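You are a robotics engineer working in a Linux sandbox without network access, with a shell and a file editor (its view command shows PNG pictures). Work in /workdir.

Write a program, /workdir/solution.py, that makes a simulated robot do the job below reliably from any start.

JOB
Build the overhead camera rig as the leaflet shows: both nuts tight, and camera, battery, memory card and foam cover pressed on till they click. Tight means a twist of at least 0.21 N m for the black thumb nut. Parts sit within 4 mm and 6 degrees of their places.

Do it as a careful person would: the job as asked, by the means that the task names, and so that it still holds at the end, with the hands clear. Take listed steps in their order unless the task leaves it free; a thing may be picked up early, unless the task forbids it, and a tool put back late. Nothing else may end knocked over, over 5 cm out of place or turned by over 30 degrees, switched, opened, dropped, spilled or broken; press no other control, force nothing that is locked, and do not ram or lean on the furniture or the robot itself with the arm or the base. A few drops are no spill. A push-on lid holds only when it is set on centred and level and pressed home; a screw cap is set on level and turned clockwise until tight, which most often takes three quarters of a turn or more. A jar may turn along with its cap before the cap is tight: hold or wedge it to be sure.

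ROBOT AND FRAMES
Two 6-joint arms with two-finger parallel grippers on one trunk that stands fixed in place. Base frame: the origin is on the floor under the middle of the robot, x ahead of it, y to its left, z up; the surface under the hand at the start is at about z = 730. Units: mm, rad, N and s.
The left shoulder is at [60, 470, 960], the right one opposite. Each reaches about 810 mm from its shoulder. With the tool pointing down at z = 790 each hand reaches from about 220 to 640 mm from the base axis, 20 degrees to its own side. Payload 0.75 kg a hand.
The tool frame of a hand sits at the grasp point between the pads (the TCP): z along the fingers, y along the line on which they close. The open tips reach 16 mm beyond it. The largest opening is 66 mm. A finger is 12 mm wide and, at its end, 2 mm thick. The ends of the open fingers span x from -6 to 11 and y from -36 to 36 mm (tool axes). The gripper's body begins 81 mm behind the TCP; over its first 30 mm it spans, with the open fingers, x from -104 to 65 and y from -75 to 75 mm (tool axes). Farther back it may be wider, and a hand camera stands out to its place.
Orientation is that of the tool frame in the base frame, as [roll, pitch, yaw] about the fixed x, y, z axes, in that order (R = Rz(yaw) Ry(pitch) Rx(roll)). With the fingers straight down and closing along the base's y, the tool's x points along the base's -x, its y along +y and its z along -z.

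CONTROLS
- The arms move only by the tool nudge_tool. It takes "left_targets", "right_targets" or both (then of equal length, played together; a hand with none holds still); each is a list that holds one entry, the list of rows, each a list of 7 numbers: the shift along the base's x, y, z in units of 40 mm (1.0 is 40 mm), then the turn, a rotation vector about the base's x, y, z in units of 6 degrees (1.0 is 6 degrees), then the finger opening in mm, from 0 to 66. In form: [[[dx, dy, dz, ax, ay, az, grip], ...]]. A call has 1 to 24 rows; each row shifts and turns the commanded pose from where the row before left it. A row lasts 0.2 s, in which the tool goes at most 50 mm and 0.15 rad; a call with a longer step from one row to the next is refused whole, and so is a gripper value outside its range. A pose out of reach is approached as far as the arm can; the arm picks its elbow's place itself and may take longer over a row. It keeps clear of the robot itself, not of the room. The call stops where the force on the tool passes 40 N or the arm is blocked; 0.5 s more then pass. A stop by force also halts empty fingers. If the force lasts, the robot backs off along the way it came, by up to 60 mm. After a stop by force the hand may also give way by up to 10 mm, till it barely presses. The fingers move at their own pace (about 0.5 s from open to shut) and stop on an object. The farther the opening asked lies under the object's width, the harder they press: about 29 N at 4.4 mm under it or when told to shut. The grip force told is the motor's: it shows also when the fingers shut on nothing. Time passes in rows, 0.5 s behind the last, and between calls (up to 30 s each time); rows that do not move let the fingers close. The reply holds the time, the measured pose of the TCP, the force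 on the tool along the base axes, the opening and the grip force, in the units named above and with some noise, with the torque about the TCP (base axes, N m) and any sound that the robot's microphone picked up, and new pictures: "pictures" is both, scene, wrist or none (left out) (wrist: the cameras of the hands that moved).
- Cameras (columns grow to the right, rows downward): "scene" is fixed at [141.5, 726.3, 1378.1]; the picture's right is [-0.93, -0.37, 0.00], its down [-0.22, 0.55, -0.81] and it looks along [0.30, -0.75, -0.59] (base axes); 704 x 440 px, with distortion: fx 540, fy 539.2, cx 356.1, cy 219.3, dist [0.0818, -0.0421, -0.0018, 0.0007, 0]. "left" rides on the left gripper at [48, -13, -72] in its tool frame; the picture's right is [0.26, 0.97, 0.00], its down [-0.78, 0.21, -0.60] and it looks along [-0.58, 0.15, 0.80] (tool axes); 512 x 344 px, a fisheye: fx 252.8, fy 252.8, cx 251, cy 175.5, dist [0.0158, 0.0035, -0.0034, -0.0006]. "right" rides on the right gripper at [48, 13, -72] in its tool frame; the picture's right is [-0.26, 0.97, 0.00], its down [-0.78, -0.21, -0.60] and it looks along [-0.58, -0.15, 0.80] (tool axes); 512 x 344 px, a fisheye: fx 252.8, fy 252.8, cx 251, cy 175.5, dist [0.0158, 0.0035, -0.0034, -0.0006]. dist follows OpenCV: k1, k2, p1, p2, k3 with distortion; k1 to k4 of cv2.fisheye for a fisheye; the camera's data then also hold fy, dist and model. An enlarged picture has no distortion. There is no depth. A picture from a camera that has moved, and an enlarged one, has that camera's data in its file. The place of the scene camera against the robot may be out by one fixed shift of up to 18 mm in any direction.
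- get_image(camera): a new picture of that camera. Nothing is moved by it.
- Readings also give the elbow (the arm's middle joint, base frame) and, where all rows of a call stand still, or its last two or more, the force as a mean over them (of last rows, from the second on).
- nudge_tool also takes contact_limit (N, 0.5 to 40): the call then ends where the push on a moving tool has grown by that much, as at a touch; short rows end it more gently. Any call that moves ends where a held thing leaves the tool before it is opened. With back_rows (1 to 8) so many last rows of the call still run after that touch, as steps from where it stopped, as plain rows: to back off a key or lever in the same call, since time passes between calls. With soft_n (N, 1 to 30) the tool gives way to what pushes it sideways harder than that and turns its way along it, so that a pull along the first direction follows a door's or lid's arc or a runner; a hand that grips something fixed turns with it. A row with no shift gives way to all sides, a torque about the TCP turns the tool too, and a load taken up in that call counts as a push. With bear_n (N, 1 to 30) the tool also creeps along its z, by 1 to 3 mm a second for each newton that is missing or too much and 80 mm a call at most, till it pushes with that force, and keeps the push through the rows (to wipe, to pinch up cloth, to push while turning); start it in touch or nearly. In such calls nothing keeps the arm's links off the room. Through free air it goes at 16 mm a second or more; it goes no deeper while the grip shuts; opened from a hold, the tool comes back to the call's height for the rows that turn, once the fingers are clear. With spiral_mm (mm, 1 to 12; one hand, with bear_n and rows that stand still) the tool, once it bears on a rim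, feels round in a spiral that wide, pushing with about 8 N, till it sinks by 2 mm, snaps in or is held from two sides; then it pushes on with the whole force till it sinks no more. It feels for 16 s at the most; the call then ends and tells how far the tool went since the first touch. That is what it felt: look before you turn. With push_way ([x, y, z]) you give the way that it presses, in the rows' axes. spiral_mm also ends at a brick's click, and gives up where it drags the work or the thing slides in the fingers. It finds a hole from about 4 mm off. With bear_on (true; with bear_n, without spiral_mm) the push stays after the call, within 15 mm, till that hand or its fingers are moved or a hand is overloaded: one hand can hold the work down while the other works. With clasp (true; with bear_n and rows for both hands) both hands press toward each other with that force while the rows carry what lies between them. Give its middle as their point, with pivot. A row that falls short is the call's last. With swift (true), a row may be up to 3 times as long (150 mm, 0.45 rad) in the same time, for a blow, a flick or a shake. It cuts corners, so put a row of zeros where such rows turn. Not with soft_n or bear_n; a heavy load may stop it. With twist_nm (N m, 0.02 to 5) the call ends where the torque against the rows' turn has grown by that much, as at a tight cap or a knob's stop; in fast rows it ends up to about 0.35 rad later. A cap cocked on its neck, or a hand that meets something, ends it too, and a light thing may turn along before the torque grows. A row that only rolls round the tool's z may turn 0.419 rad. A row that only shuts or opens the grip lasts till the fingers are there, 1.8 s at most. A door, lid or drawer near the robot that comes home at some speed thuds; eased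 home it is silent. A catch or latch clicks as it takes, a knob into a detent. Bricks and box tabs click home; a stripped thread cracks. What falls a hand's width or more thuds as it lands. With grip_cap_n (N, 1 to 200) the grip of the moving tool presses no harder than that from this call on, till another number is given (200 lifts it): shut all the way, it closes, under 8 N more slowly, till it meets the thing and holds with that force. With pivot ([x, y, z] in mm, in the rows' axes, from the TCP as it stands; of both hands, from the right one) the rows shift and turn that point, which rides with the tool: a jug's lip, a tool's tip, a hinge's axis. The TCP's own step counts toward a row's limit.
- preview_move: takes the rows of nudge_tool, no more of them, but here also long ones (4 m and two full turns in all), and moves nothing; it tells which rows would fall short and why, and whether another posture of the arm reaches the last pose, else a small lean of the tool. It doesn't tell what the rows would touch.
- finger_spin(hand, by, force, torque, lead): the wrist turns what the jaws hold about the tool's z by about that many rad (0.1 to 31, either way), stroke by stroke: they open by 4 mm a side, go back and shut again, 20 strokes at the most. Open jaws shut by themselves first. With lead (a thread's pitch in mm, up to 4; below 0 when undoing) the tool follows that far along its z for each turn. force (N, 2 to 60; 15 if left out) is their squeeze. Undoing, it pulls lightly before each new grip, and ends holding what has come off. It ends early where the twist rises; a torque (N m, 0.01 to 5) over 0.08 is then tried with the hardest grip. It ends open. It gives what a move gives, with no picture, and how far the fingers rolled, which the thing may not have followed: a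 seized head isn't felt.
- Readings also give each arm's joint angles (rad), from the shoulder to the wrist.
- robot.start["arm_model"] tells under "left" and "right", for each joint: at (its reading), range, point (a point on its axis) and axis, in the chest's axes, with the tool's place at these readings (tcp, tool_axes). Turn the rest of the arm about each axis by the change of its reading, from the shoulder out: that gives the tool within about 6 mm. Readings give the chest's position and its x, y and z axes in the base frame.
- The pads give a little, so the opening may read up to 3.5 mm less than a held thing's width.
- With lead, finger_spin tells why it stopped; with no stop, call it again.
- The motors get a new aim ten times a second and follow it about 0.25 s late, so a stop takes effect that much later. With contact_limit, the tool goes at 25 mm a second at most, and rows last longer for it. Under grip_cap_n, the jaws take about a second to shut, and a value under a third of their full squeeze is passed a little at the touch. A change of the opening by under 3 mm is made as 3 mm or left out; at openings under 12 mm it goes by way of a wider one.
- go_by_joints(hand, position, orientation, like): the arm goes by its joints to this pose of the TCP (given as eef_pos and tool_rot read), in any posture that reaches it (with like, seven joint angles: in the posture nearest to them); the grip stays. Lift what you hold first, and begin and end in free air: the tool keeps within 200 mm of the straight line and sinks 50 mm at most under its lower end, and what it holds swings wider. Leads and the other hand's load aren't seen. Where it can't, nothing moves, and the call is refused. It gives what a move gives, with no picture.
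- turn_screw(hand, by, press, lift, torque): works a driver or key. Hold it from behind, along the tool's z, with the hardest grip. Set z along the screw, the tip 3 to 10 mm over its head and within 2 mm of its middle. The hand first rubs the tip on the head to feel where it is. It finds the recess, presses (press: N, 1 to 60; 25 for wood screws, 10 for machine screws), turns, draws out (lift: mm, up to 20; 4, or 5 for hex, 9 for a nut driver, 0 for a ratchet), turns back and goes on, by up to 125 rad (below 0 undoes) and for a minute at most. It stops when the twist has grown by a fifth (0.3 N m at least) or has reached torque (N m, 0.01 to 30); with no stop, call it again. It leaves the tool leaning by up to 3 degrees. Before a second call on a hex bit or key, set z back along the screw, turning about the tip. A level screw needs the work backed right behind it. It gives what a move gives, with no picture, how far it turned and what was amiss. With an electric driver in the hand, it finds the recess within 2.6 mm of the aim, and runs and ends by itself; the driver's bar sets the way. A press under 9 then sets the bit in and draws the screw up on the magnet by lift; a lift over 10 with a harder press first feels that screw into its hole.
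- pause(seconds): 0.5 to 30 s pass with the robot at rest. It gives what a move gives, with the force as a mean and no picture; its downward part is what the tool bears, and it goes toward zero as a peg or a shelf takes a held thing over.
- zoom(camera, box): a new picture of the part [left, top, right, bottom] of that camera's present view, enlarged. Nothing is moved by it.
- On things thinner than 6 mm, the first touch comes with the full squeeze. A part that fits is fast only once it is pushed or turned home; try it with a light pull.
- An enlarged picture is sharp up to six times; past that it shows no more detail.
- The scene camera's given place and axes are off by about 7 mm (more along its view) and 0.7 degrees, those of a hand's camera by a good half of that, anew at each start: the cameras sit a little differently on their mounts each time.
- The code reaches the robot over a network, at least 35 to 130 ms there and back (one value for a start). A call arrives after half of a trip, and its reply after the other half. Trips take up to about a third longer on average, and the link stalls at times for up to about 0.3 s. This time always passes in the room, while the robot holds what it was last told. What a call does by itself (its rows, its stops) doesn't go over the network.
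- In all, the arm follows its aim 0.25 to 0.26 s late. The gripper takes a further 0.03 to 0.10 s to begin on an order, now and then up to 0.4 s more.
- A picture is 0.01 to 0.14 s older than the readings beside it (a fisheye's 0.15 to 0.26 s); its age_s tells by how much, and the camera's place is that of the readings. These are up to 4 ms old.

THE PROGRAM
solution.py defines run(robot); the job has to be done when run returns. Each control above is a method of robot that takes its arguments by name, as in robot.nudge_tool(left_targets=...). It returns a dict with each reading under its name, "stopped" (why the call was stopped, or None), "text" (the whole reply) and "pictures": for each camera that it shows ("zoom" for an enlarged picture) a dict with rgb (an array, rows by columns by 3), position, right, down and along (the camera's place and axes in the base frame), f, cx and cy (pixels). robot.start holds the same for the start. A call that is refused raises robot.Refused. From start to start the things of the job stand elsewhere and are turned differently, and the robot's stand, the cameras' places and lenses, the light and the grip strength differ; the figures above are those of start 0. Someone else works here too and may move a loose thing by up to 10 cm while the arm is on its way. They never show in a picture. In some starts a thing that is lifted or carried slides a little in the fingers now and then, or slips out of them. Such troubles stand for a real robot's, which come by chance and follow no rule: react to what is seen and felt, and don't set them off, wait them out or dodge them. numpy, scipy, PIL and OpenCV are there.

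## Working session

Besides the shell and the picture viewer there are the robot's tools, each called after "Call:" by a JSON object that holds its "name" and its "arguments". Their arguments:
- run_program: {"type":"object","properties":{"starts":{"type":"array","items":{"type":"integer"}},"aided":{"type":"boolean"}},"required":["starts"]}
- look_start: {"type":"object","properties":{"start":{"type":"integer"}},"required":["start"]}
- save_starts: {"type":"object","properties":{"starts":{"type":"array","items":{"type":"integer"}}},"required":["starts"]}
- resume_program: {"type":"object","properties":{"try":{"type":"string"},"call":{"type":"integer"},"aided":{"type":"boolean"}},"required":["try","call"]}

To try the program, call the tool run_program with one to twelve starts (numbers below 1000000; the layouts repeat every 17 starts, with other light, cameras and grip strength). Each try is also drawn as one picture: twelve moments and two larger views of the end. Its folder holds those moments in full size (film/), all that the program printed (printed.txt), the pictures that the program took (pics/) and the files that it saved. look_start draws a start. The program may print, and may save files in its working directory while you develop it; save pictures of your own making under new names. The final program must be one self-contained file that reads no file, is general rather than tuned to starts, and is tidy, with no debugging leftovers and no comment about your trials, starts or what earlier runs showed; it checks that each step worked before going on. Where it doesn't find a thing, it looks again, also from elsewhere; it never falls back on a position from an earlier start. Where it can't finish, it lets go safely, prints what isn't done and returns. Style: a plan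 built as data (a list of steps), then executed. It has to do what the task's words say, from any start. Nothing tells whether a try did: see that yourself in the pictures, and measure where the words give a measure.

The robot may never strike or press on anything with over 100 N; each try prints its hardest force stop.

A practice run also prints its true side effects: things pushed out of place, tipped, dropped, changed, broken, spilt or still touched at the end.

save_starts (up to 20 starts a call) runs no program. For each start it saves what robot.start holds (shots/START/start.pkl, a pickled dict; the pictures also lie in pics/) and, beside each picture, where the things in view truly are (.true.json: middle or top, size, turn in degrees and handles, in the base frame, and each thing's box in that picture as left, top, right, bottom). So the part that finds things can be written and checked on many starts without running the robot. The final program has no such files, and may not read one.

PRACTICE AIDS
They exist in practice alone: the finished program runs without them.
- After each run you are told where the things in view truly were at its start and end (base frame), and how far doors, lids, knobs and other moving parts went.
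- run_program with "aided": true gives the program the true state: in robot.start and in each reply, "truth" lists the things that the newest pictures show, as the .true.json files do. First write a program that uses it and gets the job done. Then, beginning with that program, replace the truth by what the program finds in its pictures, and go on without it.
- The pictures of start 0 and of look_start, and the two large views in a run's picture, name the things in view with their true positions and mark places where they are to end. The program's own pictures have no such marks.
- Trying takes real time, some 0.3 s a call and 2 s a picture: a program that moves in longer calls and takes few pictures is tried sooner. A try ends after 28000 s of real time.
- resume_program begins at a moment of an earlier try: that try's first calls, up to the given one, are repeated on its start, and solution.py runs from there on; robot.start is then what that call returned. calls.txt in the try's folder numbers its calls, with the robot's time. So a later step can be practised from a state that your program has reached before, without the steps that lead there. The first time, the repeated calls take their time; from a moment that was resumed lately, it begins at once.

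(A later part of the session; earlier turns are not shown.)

```bash
cd /workdir && cat src/h_look.py src/j_find.py
```

```text
# ---------------------------------------------------------------- looking

GOOD_FIT, TWIN_MARGIN = 0.45, 0.06


class Watcher(Robot):
    """Takes pictures with the hands' cameras and fits the things' shapes to them."""

    def add(self, name, kind):
        self.things.append(Thing(self.belief, name, kind))
        return self.things[-1]

    def snap(self, hand, points=None, margin=12):
        """An enlarged picture that holds the given points of the base frame; without points, the widest one."""
        low, high = np.zeros(2), hand.view_size
        if points is not None:
            pixels = np.clip(hand.pixels(carry(inv(hand.camera.T), points)), low, high)
            low, high = pixels.min(0) - margin, pixels.max(0) + margin
        size = int(np.clip((high - low).max(), 70, hand.view_size[1] - 4))
        left, top = np.clip((low + high - size) / 2, 1, hand.view_size - size - 1).astype(int).tolist()
        view = self.robot.zoom(camera=hand.side, box=[left, top, left + size, top + size])['pictures']['zoom']
        hand.read_view(view)
        return Picture(view)

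    def screen(self, picture, hand, sought):
        """Tell the picture what may hide the things sought."""
        blocks = [t.blocks for t in self.things if t.known and t not in sought and t.kind is not BOARD]
        blocks += [carry(h.T, finger_blocks(h.opening, 1.2)) for h in self.hands] + [self.other(hand).blocks[8:]]
        blocks = carry(inv(hand.camera.T), np.concatenate(blocks))
        picture.screens = blocks[:, BLOCK_FACES].reshape(-1, 3, 3)
        return blocks

    def accept(self, hand, thing, fit):
        """Take a fit into the belief, the less sharply the farther the belief may still have to move."""
        middle = fit.points.mean(0)
        size = 2.5 * np.sqrt(fit.points.var(0).sum())
        surprise = gap(inv(hand.camera.T) @ thing.T, fit.T)
        J = self.belief.jacobian(hand.camera, thing.centre) if isinstance(thing, Thing) else np.zeros((6, len(self.belief.P)))
        mm, rad = np.sqrt(np.diag(J @ self.belief.P @ J.T).reshape(2, 3).sum(1))
        ray = np.r_[unit(middle), 0, 0, 0] * norm(middle) * 0.3 / size
        blur = np.outer(ray, ray) + spread_of(pose(fit.T[:3, 3]), 0.12 + 0.02 * norm(surprise[:3]) + 1.5 * mm * rad,
                                              np.degrees(0.2 / size + 0.03 * norm(surprise[3:]) + 1.5 * rad ** 2), middle)
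        self.belief.update(thing, hand.camera, fit.T, fit.information, fit.pull, blur)

    def match(self, hand, picture, thing):
        """Fit the thing near where it is believed to be; None if too little of it would show."""
        self.screen(picture, hand, [thing])
        prior = inv(hand.camera.T) @ thing.T
        if not picture.shows(thing.shape, prior) or (thing is hand.holds and hand.blind):
            return None
        spread = self.belief.spread(thing, hand.camera)
        spread += spread_of(prior, 0.4, 0.3, carry(prior, thing.shape.centre))
        fit = picture.fit(thing.shape, prior, 2 * spread)
        off = gap(prior, fit.T)
        return Fit(prior) if len(fit.points) < 20 or off @ np.linalg.solve(spread, off) > 45 else fit

    def sight(self, hand, picture, thing, enough=GOOD_FIT):
        """True if the thing is seen near where it is believed to be, False if it is missing, None if it would not show."""
        fit = self.match(hand, picture, thing)
        if fit is not None and fit.score > enough:
            self.accept(hand, thing, fit)
        return fit and bool(fit.score > enough)

    def tell_apart(self, hand, picture, thing):
        """Believe a loose thing to lie in a look-alike pose if that fits the picture clearly better."""
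        believed, worth = thing.local, []
        for twin in (SAME, *thing.kind.twins) if len(thing.kind.twins) else ():
            thing.local = believed @ twin
            fit = self.match(hand, picture, thing)
            score = fit.score + picture.tab_bonus(thing.kind, fit.T) if fit else 0
            worth.append((score + TWIN_MARGIN * (twin is SAME), thing.local))
        thing.local = max(worth, key=lambda entry: entry[0], default=(0, believed))[1]
        if thing.local[:3, :3].ravel() @ believed[:3, :3].ravel() < 2:
            thing.put(None, thing.local, 2, 2)

    def look(self, hand, things, points=None, also=()):
        """Take a picture of the things, or of the given points, and sight each of them in it."""
        if points is None:
            points = np.concatenate([thing.blocks.reshape(-1, 3) for thing in things])
        picture = self.snap(hand, points)
        for thing in also:
            self.sight(hand, picture, thing)
        return [self.sight(hand, picture, thing) for thing in things]

    def check_mount(self, hand):
        """Find how the camera sits on the gripper from a picture of the fingers."""
        shape = finger_shape(hand.opening)
        picture = self.snap(hand, carry(hand.T, shape.corners), 25)
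        fit = picture.fit(shape, inv(hand.camera.local), 2 * self.belief.spread(hand, hand.camera))
        if fit.score > GOOD_FIT:
            self.accept(hand, hand, fit)
        return fit.score > GOOD_FIT


# ---------------------------------------------------------------- finding things

HALF_BOARD = BOARD.size[:2] / 2
BRIDGE_ON_BOARD = shift(-95, 0, 14)
SEARCHED = np.array([span(-200, 270, -520, 520, -12, 40)])
SURE_FIT, CLEAR_FIT = 0.55, 0.65
# For the left hand, and mirrored for the right: a place on the board, the way to look at it, and from how far.
BEARINGS = [((0, 0), (1, -0.5, -2), 380), ((40, 0), (0, -1, -1.5), 380), ((-50, 0), (0, 0, -1), 400),
            ((0, 40), (1, 0, -1), 380), ((60, -40), (0.5, -0.5, -1), 420), ((-40, 0), (0.5, 0.3, -1), 340)]
SURVEY = [((20, 100), (1, 0, -1), 400), ((-110, 200), (0, 0, -1), 330), ((20, 330), (0.5, 0, -1), 330)]
SEARCH_SPOTS = np.array([(x, y) for y in (380, -380, 190, -190, 0) for x in (-110, 80)], float)


def laid(kind, T):
    """A pose on the board's plane let down on the board, on the table or across the edge; and whether it is level."""
    centre, corners = carry(T, kind.shape.centre)[:2], carry(T, kind.blocks).reshape(-1, 3)
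    i = np.argmax(np.abs(centre) - HALF_BOARD)
    outward = np.eye(3)[i] * np.sign(centre[i])
    beyond = corners[corners[:, 2] < corners[:, 2].min() + 2] @ outward - HALF_BOARD[i]
    over = abs(centre[i]) - HALF_BOARD[i]
    if over < 0:
        return T, over < -8
    if beyond.min() > 0:
        return shift(z=TABLE_Z - BOARD_Z) @ T, beyond.min() > 4
    edge = pose(outward * HALF_BOARD[i])
    tip = rotation(np.cross((0, 0, 1), outward) * np.arcsin((BOARD_Z - TABLE_Z) / max(beyond.max(), 30)))
    return edge @ pose(R=tip) @ inv(edge) @ T, False


class Finder(Traveller):
    """Searches pictures for things whose places are not known."""

    def __init__(self, robot):
        super().__init__(robot)
        self.bridge, self.foot = [self.add(name, kind) for name, kind in LOOSE][:2]
        self.probe = Frame(self.belief)

    def lay(self, frame, kind, T, mm):
        """Believe that a part's frame lies within so many mm of this pose on the board's plane."""
        T, level = laid(kind, T)
        T = self.board.T @ T
        frame.put(None, T, (mm, mm, 0.4 if level else 5), (0.25, 0.25, mm) if level else (6, 6, mm),
                  axes=SAME, about=carry(T, kind.shape.centre))

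    def patches(self, hand, picture, thing):
        """How well each pixel has the thing's colour, and which pixels show the table where nothing known stands."""
        view = inv(hand.camera.T) @ self.board.T
        free = ~picture.cover(self.screen(picture, hand, [t for t in self.things if t.rides_on(thing)]), 3)
        if self.surveyed:
            free &= picture.cover(carry(view, SEARCHED)) & ~picture.cover(carry(view, ROUND_BOARD[::2]))
        return picture.tint(thing.kind.colour) * free, free

    def guesses(self, hand, picture, thing, rests):
        """Poses on the board's plane at which the thing's outline fits a patch of its colour, the best first."""
        kind, view = thing.kind, inv(hand.camera.T) @ self.board.T
        eye, tint = inv(view), self.patches(hand, picture, thing)[0]

        def under(pixel, T):
            ray = eye[:3, :3] @ picture.rays(pixel)
            centre = carry(laid(kind, T)[0], kind.shape.centre)
            return shift(*(eye[:3, 3] + ray * (centre[2] - eye[2, 3]) / min(ray[2], -0.1) - centre)[:2]) @ T

        scale = picture.f * -eye[2, 2] / eye[2, 3]
        density = cv2.GaussianBlur(cv2.resize(tint, None, fx=0.25, fy=0.25, interpolation=cv2.INTER_AREA),
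                                   (0, 0), max(scale * np.sort(kind.size)[1] / 13, 1))
        peaks = np.argwhere((density > 0.25) & (density >= cv2.dilate(density, np.ones((7, 7)))))
        peaks = peaks[np.argsort(-density[peaks[:, 0], peaks[:, 1]])[:5], ::-1] * 4.0 + 1.5
        found = []
        for peak, rest in itertools.product(peaks, rests):
            period = 360 / len(kind.alike) if abs(rest[2, 2]) > 0.9 else 360
            count = int(period / 360 * 0.6 * scale * norm((rest[:3, :3] @ kind.size)[:2])) + 1
            for yaw in np.arange(count) * period / count:
                T = under(peak, under(peak, turn('z', yaw) @ rest))
                for fit in picture.slide(kind.shape, view @ laid(kind, T)[0], scale * (0.3 * kind.size.max() + 5), 1):
                    found.append((fit.score, under(picture.project(carry(fit.T, kind.shape.centre)), T)))
        best = []
        for score, T in sorted(found, key=lambda guess: -guess[0]):
            if len(best) < 6 and score > 0.25 and all(norm(gap(T, other) * (1, 1, 1, 30, 30, 30)) > 12 for other in best):
                best.append(T)
        before = inv(self.board.T) @ thing.T
        return [max(T @ kind.alike, key=lambda turned: (turned * before)[:3, :3].sum()) for T in best]

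    def judge(self, hand, picture, thing, guesses):
        """Fit the thing from each guess: how well its edges, its silhouette and its colour agree, the guess and the fit,
        the best first."""
        shape, (tint, free) = thing.kind.shape, self.patches(hand, picture, thing)
        judged = []
        for T, start in guesses:
            self.lay(self.probe, thing.kind, T, 6)
            prior, spread = inv(hand.camera.T) @ self.probe.T, self.belief.spread(self.probe, hand.camera)
            fit = picture.settle(shape, prior if start is None else start, prior, spread, 8)
            fit = picture.polish(shape, fit, prior, spread) if fit.score > 0.35 else fit
            inner = picture.cover(carry(fit.T, shape.triangles))
            near, far = (cv2.dilate(inner.astype(np.uint8), None, iterations=n) > 0 for n in (3, 8))
            shown = (inner & free).sum() / (inner.sum() + 1) * picture.inside(picture.project(carry(fit.T, shape.points))).mean()
            if shown > 0.6 and len(fit.points):
                rim = picture.sample(cv2.erode(np.float32(inner), None, iterations=2), picture.project(fit.points)) < 0.9
                colour = tint[inner & free].mean() - tint[far & ~near].mean()
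                bonus = picture.tab_bonus(thing.kind, fit.T) - TWIN_MARGIN * (T[2, 2] < 0.9)
                judged.append((np.average(fit.matches, weights=1 + 2 * rim) + 0.3 * (colour + shown - 1.7) + bonus, T, fit))
        return sorted(judged, key=lambda entry: -entry[0])

    def search(self, hand, picture, thing, tumbled):
        """Look for the thing all over a wide picture, and make sure of it in an enlarged one."""
        rests = thing.kind.rests if tumbled else thing.kind.rests[:1]
        judged = self.judge(hand, picture, thing, [(T, None) for T in self.guesses(hand, picture, thing, rests)])
        if not judged or judged[0][0] < SURE_FIT - 0.1:
            return False
        place = judged[0][2].T
        close = self.snap(hand, carry(hand.camera.T @ place, thing.kind.shape.corners))
        guesses = [(T, fit.T) for worth, T, fit in judged[:4] if worth > judged[0][0] - 0.2]
        judged = self.judge(hand, close, thing, guesses + [guesses[0] @ twin for twin in thing.kind.twins])
        if not judged or judged[0][0] < (SURE_FIT if hand.bearings else CLEAR_FIT):
            return False
        self.lay(thing, thing.kind, judged[0][1], 60)
        self.accept(hand, thing, judged[0][2])
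        thing.known, thing.sightings = True, thing.sightings + 1
        return True

    def lay_out_kit(self):
        """The bridge's props tell where the board is, and the board where to look for the racks."""
        T = upright(self.bridge.T) @ inv(BRIDGE_ON_BOARD)
        self.board.put(None, shift(z=BOARD_Z - T[2, 3]) @ T, (4, 4, 0.3), (0.1, 0.1, 1))
        self.board.known = self.surveyed = True
        for name, kind, place, contents in RACKS:
            rack = self.add(name, kind)
            rack.put(self.board, self.board.T @ place, (5, 5, 0.3), (0.2, 0.2, 2))
            rack.known = True
            for part_name, part_kind, slot in contents:
                part = self.add(part_name, part_kind)
                part.put(rack, rack.T @ slot, (0.6, 0.6, 0.5), (0.8, 0.8, 1.5))
                part.known = True

    def overview(self, hand, spot, direction, distance):
        """A wide picture of a spot on the board, given as for the left hand; None if there is no place to take it from."""
        mirror = np.array([1, hand.sign, 1])
        q = self.viewpoint(hand, carry(self.board.T, (*spot, 0) * mirror), distance, facing(direction * mirror), self.things)
        if q is not None:
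            self.travel(hand, q)
            return self.snap(hand)

    def take_bearings(self, hand, *view):
        """Learn how the arm's readings are off from a picture of the bridge and the foot, if they fit it clearly."""
        picture, seen = self.overview(hand, *view), False
        for thing in (self.bridge, self.foot) if picture else ():
            if thing.known:
                seen |= bool(self.sight(hand, picture, thing, CLEAR_FIT))
            elif thing is self.bridge or self.surveyed:
                seen |= self.search(hand, picture, thing, False)
            if self.bridge.known and not self.surveyed:
                self.lay_out_kit()
        hand.bearings += seen and self.foot.known

    def scan(self, hand, *view, tumbled=False):
        """Take a wide picture of a place: sight the known things in it, and search it for the others."""
        picture, absent = self.overview(hand, *view), set()
        if picture is None:
            return
        for thing in sorted(self.things, key=lambda thing: thing not in (self.bridge, self.foot)):
            if thing.known and not any(thing.rides_on(h) for h in self.hands):
                thing.sightings += bool(self.sight(hand, picture, thing, SURE_FIT))
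        for thing in self.things:
            if not (thing.known or thing.kind in absent or self.search(hand, picture, thing, tumbled or thing.kind is FOAM)):
                absent.add(thing.kind)

    def survey(self):
        """Calibrate the arms on the big parts, and find everything else."""
        for hand in self.hands:
            self.set_grip(hand, 24, 3)
            self.check_mount(hand)
            hand.grip = WIDEST
        for view, hand in itertools.product(BEARINGS, self.hands):
            if hand.bearings < 2:
                self.take_bearings(hand, *view)
        if not all(hand.bearings for hand in self.hands):
            raise Trouble('the bridge and the foot do not show clearly')
        for view, hand in itertools.product(SURVEY, self.hands):
            self.scan(hand, *view)
        for thing in self.things:
            if thing.kind.colour == 'brown' and not thing.sightings:
                thing.known = False
        for thing in self.things:
            self.find(thing)

    def outlook(self, x, y, distance):
        """The free hand nearest to a spot on the board, and a view of that spot from a chance direction."""
        hand = min(self.hands, key=lambda hand: (bool(hand.holds or hand.way_out), -y * hand.sign))
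        return hand, (x, y * hand.sign), (*self.chance.uniform(-0.5, 0.5, 2) + (0.4, -0.3), -1), distance

    def find(self, thing):
        """Search for a thing from ever other places, first round where it was last believed to be."""
        last = carry(inv(self.board.T), thing.centre)[:2] if thing.sightings else None
        for tumbled in (thing.sightings > 0, True, True):
            spots = sorted(SEARCH_SPOTS, key=lambda spot: 0 if last is None else norm(spot - last))
            for x, y in ([] if last is None else [np.clip(last, -HALF_BOARD, HALF_BOARD)] * 2) + spots:
                if thing.known:
                    return
                self.scan(*self.outlook(x, y, 300), tumbled=tumbled)
        if not thing.known:
            raise Lost('the %s is nowhere to be seen' % thing.name)

    def relocate(self, thing):
        """Make sure of the place of a rack or of the foot; True if it has been moved, with all that stands in it."""
        before = thing.T
        for _ in range(4):
            hand, *view = self.outlook(*(inv(self.board.T) @ before)[:2, 3], 280 + 0.4 * thing.kind.size.max())
            picture = self.overview(hand, *view)
            if picture and (self.sight(hand, picture, thing, SURE_FIT) or self.search(hand, picture, thing, False)):
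                break
        return norm(gap(before, thing.T) * (1, 1, 1, 100, 100, 100)) > 5
```

```bash
cd /workdir && cat src/f_hand.py src/a_geom.py
```

```text
# ---------------------------------------------------------------- the arms

UPPER_ARM, FOREARM, TOOL = np.array([59.55, 0, 300.0]), 300.0, 199.7
STRAIGHT = np.arctan2(UPPER_ARM[0], UPPER_ARM[2])
LEAST_BEND = 0.2
LOWEST = np.array([-3.0, -1.7, STRAIGHT + LEAST_BEND, -2.98, -1.7, -2.98])
HIGHEST = np.array([3.0, 1.15, 2.95, 2.98, 1.95, 2.98])
PLAY = np.array([2.5, 12.5, 7.0, 2.0, 2.5, 2.5]) / 1000
STIFFNESS = np.array([90, 320, 265, 50, 110, 10]) * 1000.0
SLACK = np.array([0.8, 1.2, 1.2, 2.0, 2.0, 2.0]) / 1000
STILL = np.array([0.4, 0.4, 0.6, 1.5, 1.2, 3.0]) / 1000
WIDEST = 66.0

# Sections of a finger (z, x from, x to, inner and outer y beyond half the opening) and the gripper's body.
FINGER = ((-77, -20, 20, 7, 27), (-54, -28, 27, 7, 27), (-32, -19.5, 18.5, 4.5, 24.5), (-8, -10.5, 13.5, 2.2, 13.2),
          (16, -2, 9.5, -0.1, 1.9))
GRIPPER = [span(-22, 22, -79, 79, -106, -75), span(-38, 34, -60, 60, -108, -92), span(-40, 20, -35, 35, -142, -104),
           span(-108, -38, -30, 30, -145, -97), span(-34, 34, -34, 34, -230, -140)]
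UPPER_BLOCKS = np.array([span(-45, 95, -55, 55, 90, 345)])
FORE_BLOCKS = np.array([span(-42, 42, -45, 45, -30, 310)])


def finger_rings(sections, opening, side):
    rings = np.array([[(x1, opening / 2 + outer, z), (x0, opening / 2 + outer, z), (x0, opening / 2 + inner, z),
                       (x1, opening / 2 + inner, z)] for z, x0, x1, inner, outer in sections])
    return rings if side > 0 else (rings * (1, -1, 1))[:, ::-1]


def finger_blocks(opening, thicker=0.0):
    sections = np.array(FINGER) + thicker * np.array([0, -1, 1, -0.5, 1])
    sections[-1, 0] += thicker
    return np.array([np.r_[a, b] for side in SIDES
                     for rings in [finger_rings(sections, opening, side)] for a, b in zip(rings, rings[1:])])


def finger_shape(opening):
    """The outline of the fingers' ends."""
    sections = ((-25, -15.9, 16.27, 4.2, 20.4), (16, -1.34, 8.69, -0.1, 1.62))
    return Shape(*[list(rings) + [np.tile(rings[-1].mean(0), (4, 1))]
                   for rings in (finger_rings(sections, opening, side) for side in SIDES)], spacing=0.5)


def joint_frames(shoulder, q):
    """The frames of the six joints and of the tool, for one set of angles or for many."""
    a = np.moveaxis(np.degrees(q), -1, 0)
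    steps = (pose(shoulder) @ turn('z', a[0]), turn('y', a[1]), pose(UPPER_ARM) @ turn('y', a[2]),
             shift(z=FOREARM) @ turn('z', a[3]), turn('y', a[4]), turn('z', a[5]), shift(z=TOOL))
    return list(itertools.accumulate(steps, np.matmul))


def joint_effect(frames, point):
    """How a point that rides on the tool shifts and turns with each joint."""
    axes = np.array([T[:3, i] for T, i in zip(frames, (2, 1, 1, 2, 1, 2))])
    return np.r_[np.cross(axes, point - np.array([T[:3, 3] for T in frames[:6]])).T, axes.T]


def camera_pose(view):
    return pose(view['position'], Rotation.from_matrix(np.array([view['right'], view['down'], view['along']]).T).as_matrix())


def wrapped(angles):
    return (angles + np.pi) % (2 * np.pi) - np.pi


def solve(shoulder, T):
    """Joint angles for tool poses, with the wrist bent either way: shape (..., 2, 6). The elbow always stays a little bent."""
    wrist = T[..., :3, 3] - TOOL * T[..., :3, 2] - shoulder
    upper = norm(UPPER_ARM)
    bend = np.arccos(np.clip(((wrist ** 2).sum(-1) - upper ** 2 - FOREARM ** 2) / (2 * upper * FOREARM), -1, np.cos(LEAST_BEND)))
    waist = np.arctan2(wrist[..., 1], wrist[..., 0])
    lift = (np.arctan2(np.hypot(wrist[..., 0], wrist[..., 1]), wrist[..., 2])
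            - np.arctan2(FOREARM * np.sin(bend), upper + FOREARM * np.cos(bend)))
    M = turn('y', -np.degrees(lift + bend)) @ turn('z', -np.degrees(waist)) @ T
    q = np.stack([waist, lift - STRAIGHT, bend + STRAIGHT, np.arctan2(M[..., 1, 2], M[..., 0, 2]),
                  np.arccos(np.clip(M[..., 2, 2], -1, 1)), np.arctan2(M[..., 2, 1], -M[..., 2, 0])], -1)
    return np.stack([q, wrapped(q * (1, 1, 1, 1, -1, 1) + (0, 0, 0, np.pi, 0, np.pi))], -2)


def nearest(both, q):
    """Of the two solutions the one nearer to q, continued past the half turn if that is nearer."""
    both = q + wrapped(both - q)
    second = np.abs(both[..., 1, :] - q).sum(-1) < np.abs(both[..., 0, :] - q).sum(-1)
    return np.where(second[..., None], both[..., 1, :], both[..., 0, :])


def strain(q):
    """How awkward each posture is: infinite where it is out of reach or too near a singular one."""
    bend, wrist = np.maximum(q[..., 2] - STRAIGHT, 0.01), np.maximum(np.abs(q[..., 4]), 0.01)
    room = np.minimum(q - LOWEST, HIGHEST - q)
    cost = 0.45 * (0.5 / bend) ** 3 + 0.5 * (0.35 / wrist) ** 2 + 0.5 * np.exp(-np.abs(room) / 0.12).sum(-1)
    return np.where((bend > 0.27) & (wrist > 0.18) & (room > 0).all(-1), cost + 0.05 * np.abs(q[..., 3]), np.inf)


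def singular(q):
    """Whether the wrist or the elbow is so nearly straight that the arm may stall or fold the wrong way."""
    return abs(q[4]) < 0.15 or q[2] < STRAIGHT + 0.8 * LEAST_BEND


def apart(a, b):
    """Roughly how far, in mm, the arm moves between two postures."""
    return norm((a - b) * (500, 500, 400, 160, 220, 110), -1)


class Hand:
    """An arm. Joint angles are those that the motors read; the true ones differ by estimated offsets."""

    parent = None

    def __init__(self, belief, side, start):
        self.belief, self.side, self.sign = belief, side, 1 if side == 'left' else -1
        self.shoulder = np.array([60.0, 470 * self.sign, 960])
        self.senses = np.array([-self.sign, 1, 1, -self.sign, 1, -self.sign])
        self.slot = belief.add(self, 15)
        self.errors, self.bearings = np.zeros(15), 0
        belief.P[self.slot, self.slot] = np.diag(np.r_[[0.035] * 6, SLACK, [2.5] * 3] ** 2)
        self.q = None
        self.read(start)
        self.aim, self.grip = self.pose_read, WIDEST
        self.way, self.bias, self.adrift = np.zeros(6), np.zeros(6), True
        self.holds, self.hold, self.blind, self.way_out = None, None, False, []
        view = start['pictures'][side]
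        self.optics = view['f'], np.array([view['cx'], view['cy']]), np.array(view['dist'])
        self.view_size = np.array(view['rgb'].shape[1::-1])
        self.mount = inv(self.pose_read) @ camera_pose(view)
        self.camera = Frame(belief, self, self.mount)
        self.camera.doubt(3.5, 0.4)
        self.body = np.array(GRIPPER + [block(25, 30, -97, -71, 53, -13 * self.sign)])

    def read(self, reply):
        self.pose_read = pose(reply[self.side + '_eef_pos'],
                              Rotation.from_euler('xyz', reply[self.side + '_tool_rot']).as_matrix())
        self.opening, self.squeeze = reply[self.side + '_gripper_width'], reply[self.side + '_grip_force']
        self.force = np.array(reply.get(self.side + '_mean force', reply[self.side + '_ft_force']))
        self.moment = np.array(reply[self.side + '_moment'])
        told = np.delete(reply[self.side + '_joint angles'], 2) * self.senses
        q = nearest(solve(self.shoulder, self.pose_read), told)
        q = q if np.abs(q - told).max() < 0.01 else told
        if self.q is not None:
            self.loosen(np.exp(-np.abs(q - self.q).max() / 0.7))
        self.q = q

    def read_view(self, view):
        """A picture's data tell where the arm has settled."""
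        self.pose_read = camera_pose(view) @ inv(self.mount)
        q = nearest(solve(self.shoulder, self.pose_read), self.q)
        self.q = q if np.abs(q - self.q).max() < 0.03 else self.q

    def loosen(self, keep):
        """The part of the offsets that goes with the posture fades as the arm moves."""
        slack, P = np.arange(6, 12) + self.slot.start, self.belief.P
        self.errors[6:12] *= keep
        P[slack] *= keep
        P[:, slack] *= keep
        P[slack, slack] += (1 - keep ** 2) * SLACK ** 2

    def correct(self, step):
        self.errors = self.errors + step

    def frames(self, q):
        return joint_frames(self.shoulder + self.errors[12:], q + self.errors[:6] + self.errors[6:12])

    def angles(self, T):
        """Both sets of joint readings for true tool poses."""
        return solve(self.shoulder + self.errors[12:], T) - self.errors[:6] - self.errors[6:12]

    @property
    def T(self):
        return self.frames(self.q)[-1]

    def effect(self, point):
        J = joint_effect(self.frames(self.q), point)
        return np.c_[J, J, np.eye(6, 3)]

    def blocks_at(self, qs, opening, load=NO_BLOCKS):
        """The arm's blocks, and those of a load given in the tool's frame, at many joint readings."""
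        frames = self.frames(np.reshape(qs, (-1, 6)))
        tool = np.concatenate([finger_blocks(opening), self.body, load])
        return np.concatenate([spread_blocks(frames[6], tool), spread_blocks(frames[1], UPPER_BLOCKS),
                               spread_blocks(frames[2], FORE_BLOCKS)], 1)

    @property
    def load(self):
        return NO_BLOCKS if self.holds is None else carry(self.holds.local, self.holds.kind.blocks)

    @property
    def gripping(self):
        return self.squeeze > 2.5 and self.opening > 0.3 * self.hold.width

    @property
    def blocks(self):
        return self.blocks_at(self.q, self.opening)[0]

    def pixels(self, points):
        """Where points of the camera's frame show in its fisheye picture."""
        f, middle, k = self.optics
        angle = np.arctan2(norm(points[..., :2], -1), points[..., 2])[..., None]
        return middle + f * angle * np.polyval(np.r_[k[::-1], 1], angle ** 2) * unit(points[..., :2])

    def hides(self, kind, local, width):
        """Whether the fingers hide most of a part, held so, from the hand's own camera."""
        view = inv(self.camera.local)
        fingers = carry(view, finger_blocks(width, 1.2))[:, BLOCK_FACES].reshape(-1, 3, 3)
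        return hidden(carry(view @ local, kind.shape.points[::9]), fingers).mean() > 0.62

    def sag(self, q):
        """How far the command has to lie from a joint's reading to bear the weight of the arm and of its load."""
        frames = joint_frames(self.shoulder, q)
        sag = joint_effect(frames, frames[-1][:3, 3])[2] * np.array([0, 36, 28, 20, 20, 0]) / 1e6
        if self.holds is not None:
            kind = self.holds.kind
            sag += kind.weight * joint_effect(frames, carry(frames[-1] @ self.holds.local, kind.shape.centre))[2] / STIFFNESS
        return sag

    def learn(self, before):
        """After a move through free air: take in the part of the joints' lag that neither weight nor friction explains."""
        lag = nearest(solve(self.shoulder, self.aim), self.q) - self.q - self.sag(self.q) - self.bias
        went = (self.q - before) * self.way > STILL
        self.bias = np.clip(self.bias + 0.35 * (lag - np.where(went, PLAY * self.way, np.clip(lag, -PLAY, PLAY))), -0.04, 0.04)

    def command(self, q, push=None):
        """The pose to command so that the joints go to q in spite of sag and friction, and push with a force at a point."""
        angles = q + self.sag(q) + PLAY * self.way + self.bias
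        if push is not None:
            angles += push[0] @ joint_effect(self.frames(q), push[1])[:3] / STIFFNESS
        return joint_frames(self.shoulder, angles)[-1]

    def commands(self, qs, start, push=None):
        """Poses to command, one a row, that lead the joints from start through qs."""
        aims = []
        for before, q in zip([start, *qs], qs):
            self.way = np.where(np.abs(q - before) > STILL, np.sign(q - before), 0)
            aims.append(self.command(q, push))
        return aims

    def line(self, goal, pace, start=None):
        """Joint readings, one a row, along the straight line to a true tool pose."""
        q = self.q if start is None else start
        T = self.frames(q)[-1]
        d = gap(T, goal)
        count = int(max(norm(d[:3]) / pace, norm(d[3:]) / 0.141)) + 1
        qs = []
        for k in range(1, count + 1):
            q = nearest(self.angles(moved(T, d * k / count)), q)
            qs.append(q)
        return qs

    def sweep(self, start, goal, pace):
        """Joint readings, one a row, along the straight line in joint space."""
        tools = self.frames(np.linspace(start, goal, 6))[-1]
        steps = np.array([gap(a, b) for a, b in zip(tools, tools[1:])])
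        count = int(max(5 * norm(steps[:, :3], 1).max() / pace, 5 * norm(steps[:, 3:], 1).max() / 0.135,
                        np.abs(goal - start).max() / 0.2)) + 1
        return list(np.linspace(start, goal, count + 1)[1:])
import contextlib
import itertools
from collections import namedtuple

import cv2
import numpy as np
from scipy.spatial import KDTree
from scipy.spatial.transform import Rotation

cv2.setNumThreads(1)


# ---------------------------------------------------------------- poses (4 x 4 matrices, mm)

def pose(p=(0, 0, 0), R=None):
    p = np.asarray(p, float)
    T = np.tile(np.eye(4), p.shape[:-1] + (1, 1))
    T[..., :3, 3] = p
    if R is not None:
        T[..., :3, :3] = R
    return T


def shift(x=0.0, y=0.0, z=0.0):
    return pose(np.stack(np.broadcast_arrays(x, y, z), -1))


def turn(axis, degrees):
    """A turn about the x, y or z axis, or an array of such turns."""
    i = 'xyz'.index(axis)
    j, k = (i + 1) % 3, (i + 2) % 3
    c, s = np.cos(np.radians(degrees)), np.sin(np.radians(degrees))
    T = np.zeros(np.shape(degrees) + (4, 4))
    T[..., i, i] = T[..., 3, 3] = 1
    T[..., j, j], T[..., j, k], T[..., k, j], T[..., k, k] = c, -s, s, c
    return T


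def inv(T):
    return np.linalg.inv(T)


def carry(T, points):
    return np.asarray(points, float) @ T[:3, :3].T + T[:3, 3]


def rotation(vector):
    return cv2.Rodrigues(np.array(vector, float))[0]


def rotvec(R):
    return Rotation.from_matrix(R[:3, :3]).as_rotvec()


def moved(T, d):
    """T shifted by d[:3] and turned about its own origin by the rotation vector d[3:]."""
    return pose(T[:3, 3] + d[:3], rotation(d[3:]) @ T[:3, :3])


def gap(A, B):
    """The six numbers d for which moved(A, d) is B."""
    return np.r_[B[:3, 3] - A[:3, 3], rotvec(B[:3, :3] @ A[:3, :3].T)]


def yaw_of(T):
    return np.degrees(np.arctan2(T[1, 0] - T[0, 1], T[0, 0] + T[1, 1]))


def lean_of(T):
    return np.degrees(np.arccos(np.clip(T[2, 2], -1, 1)))


def upright(T):
    return pose(T[:3, 3]) @ turn('z', yaw_of(T))


def norm(v, axis=None):
    return np.linalg.norm(v, axis=axis)


def unit(v):
    v = np.asarray(v, float)
    return v / (np.linalg.norm(v, axis=-1, keepdims=True) + 1e-12)


SAME = np.eye(4)
DOWN = turn('y', 180)
```

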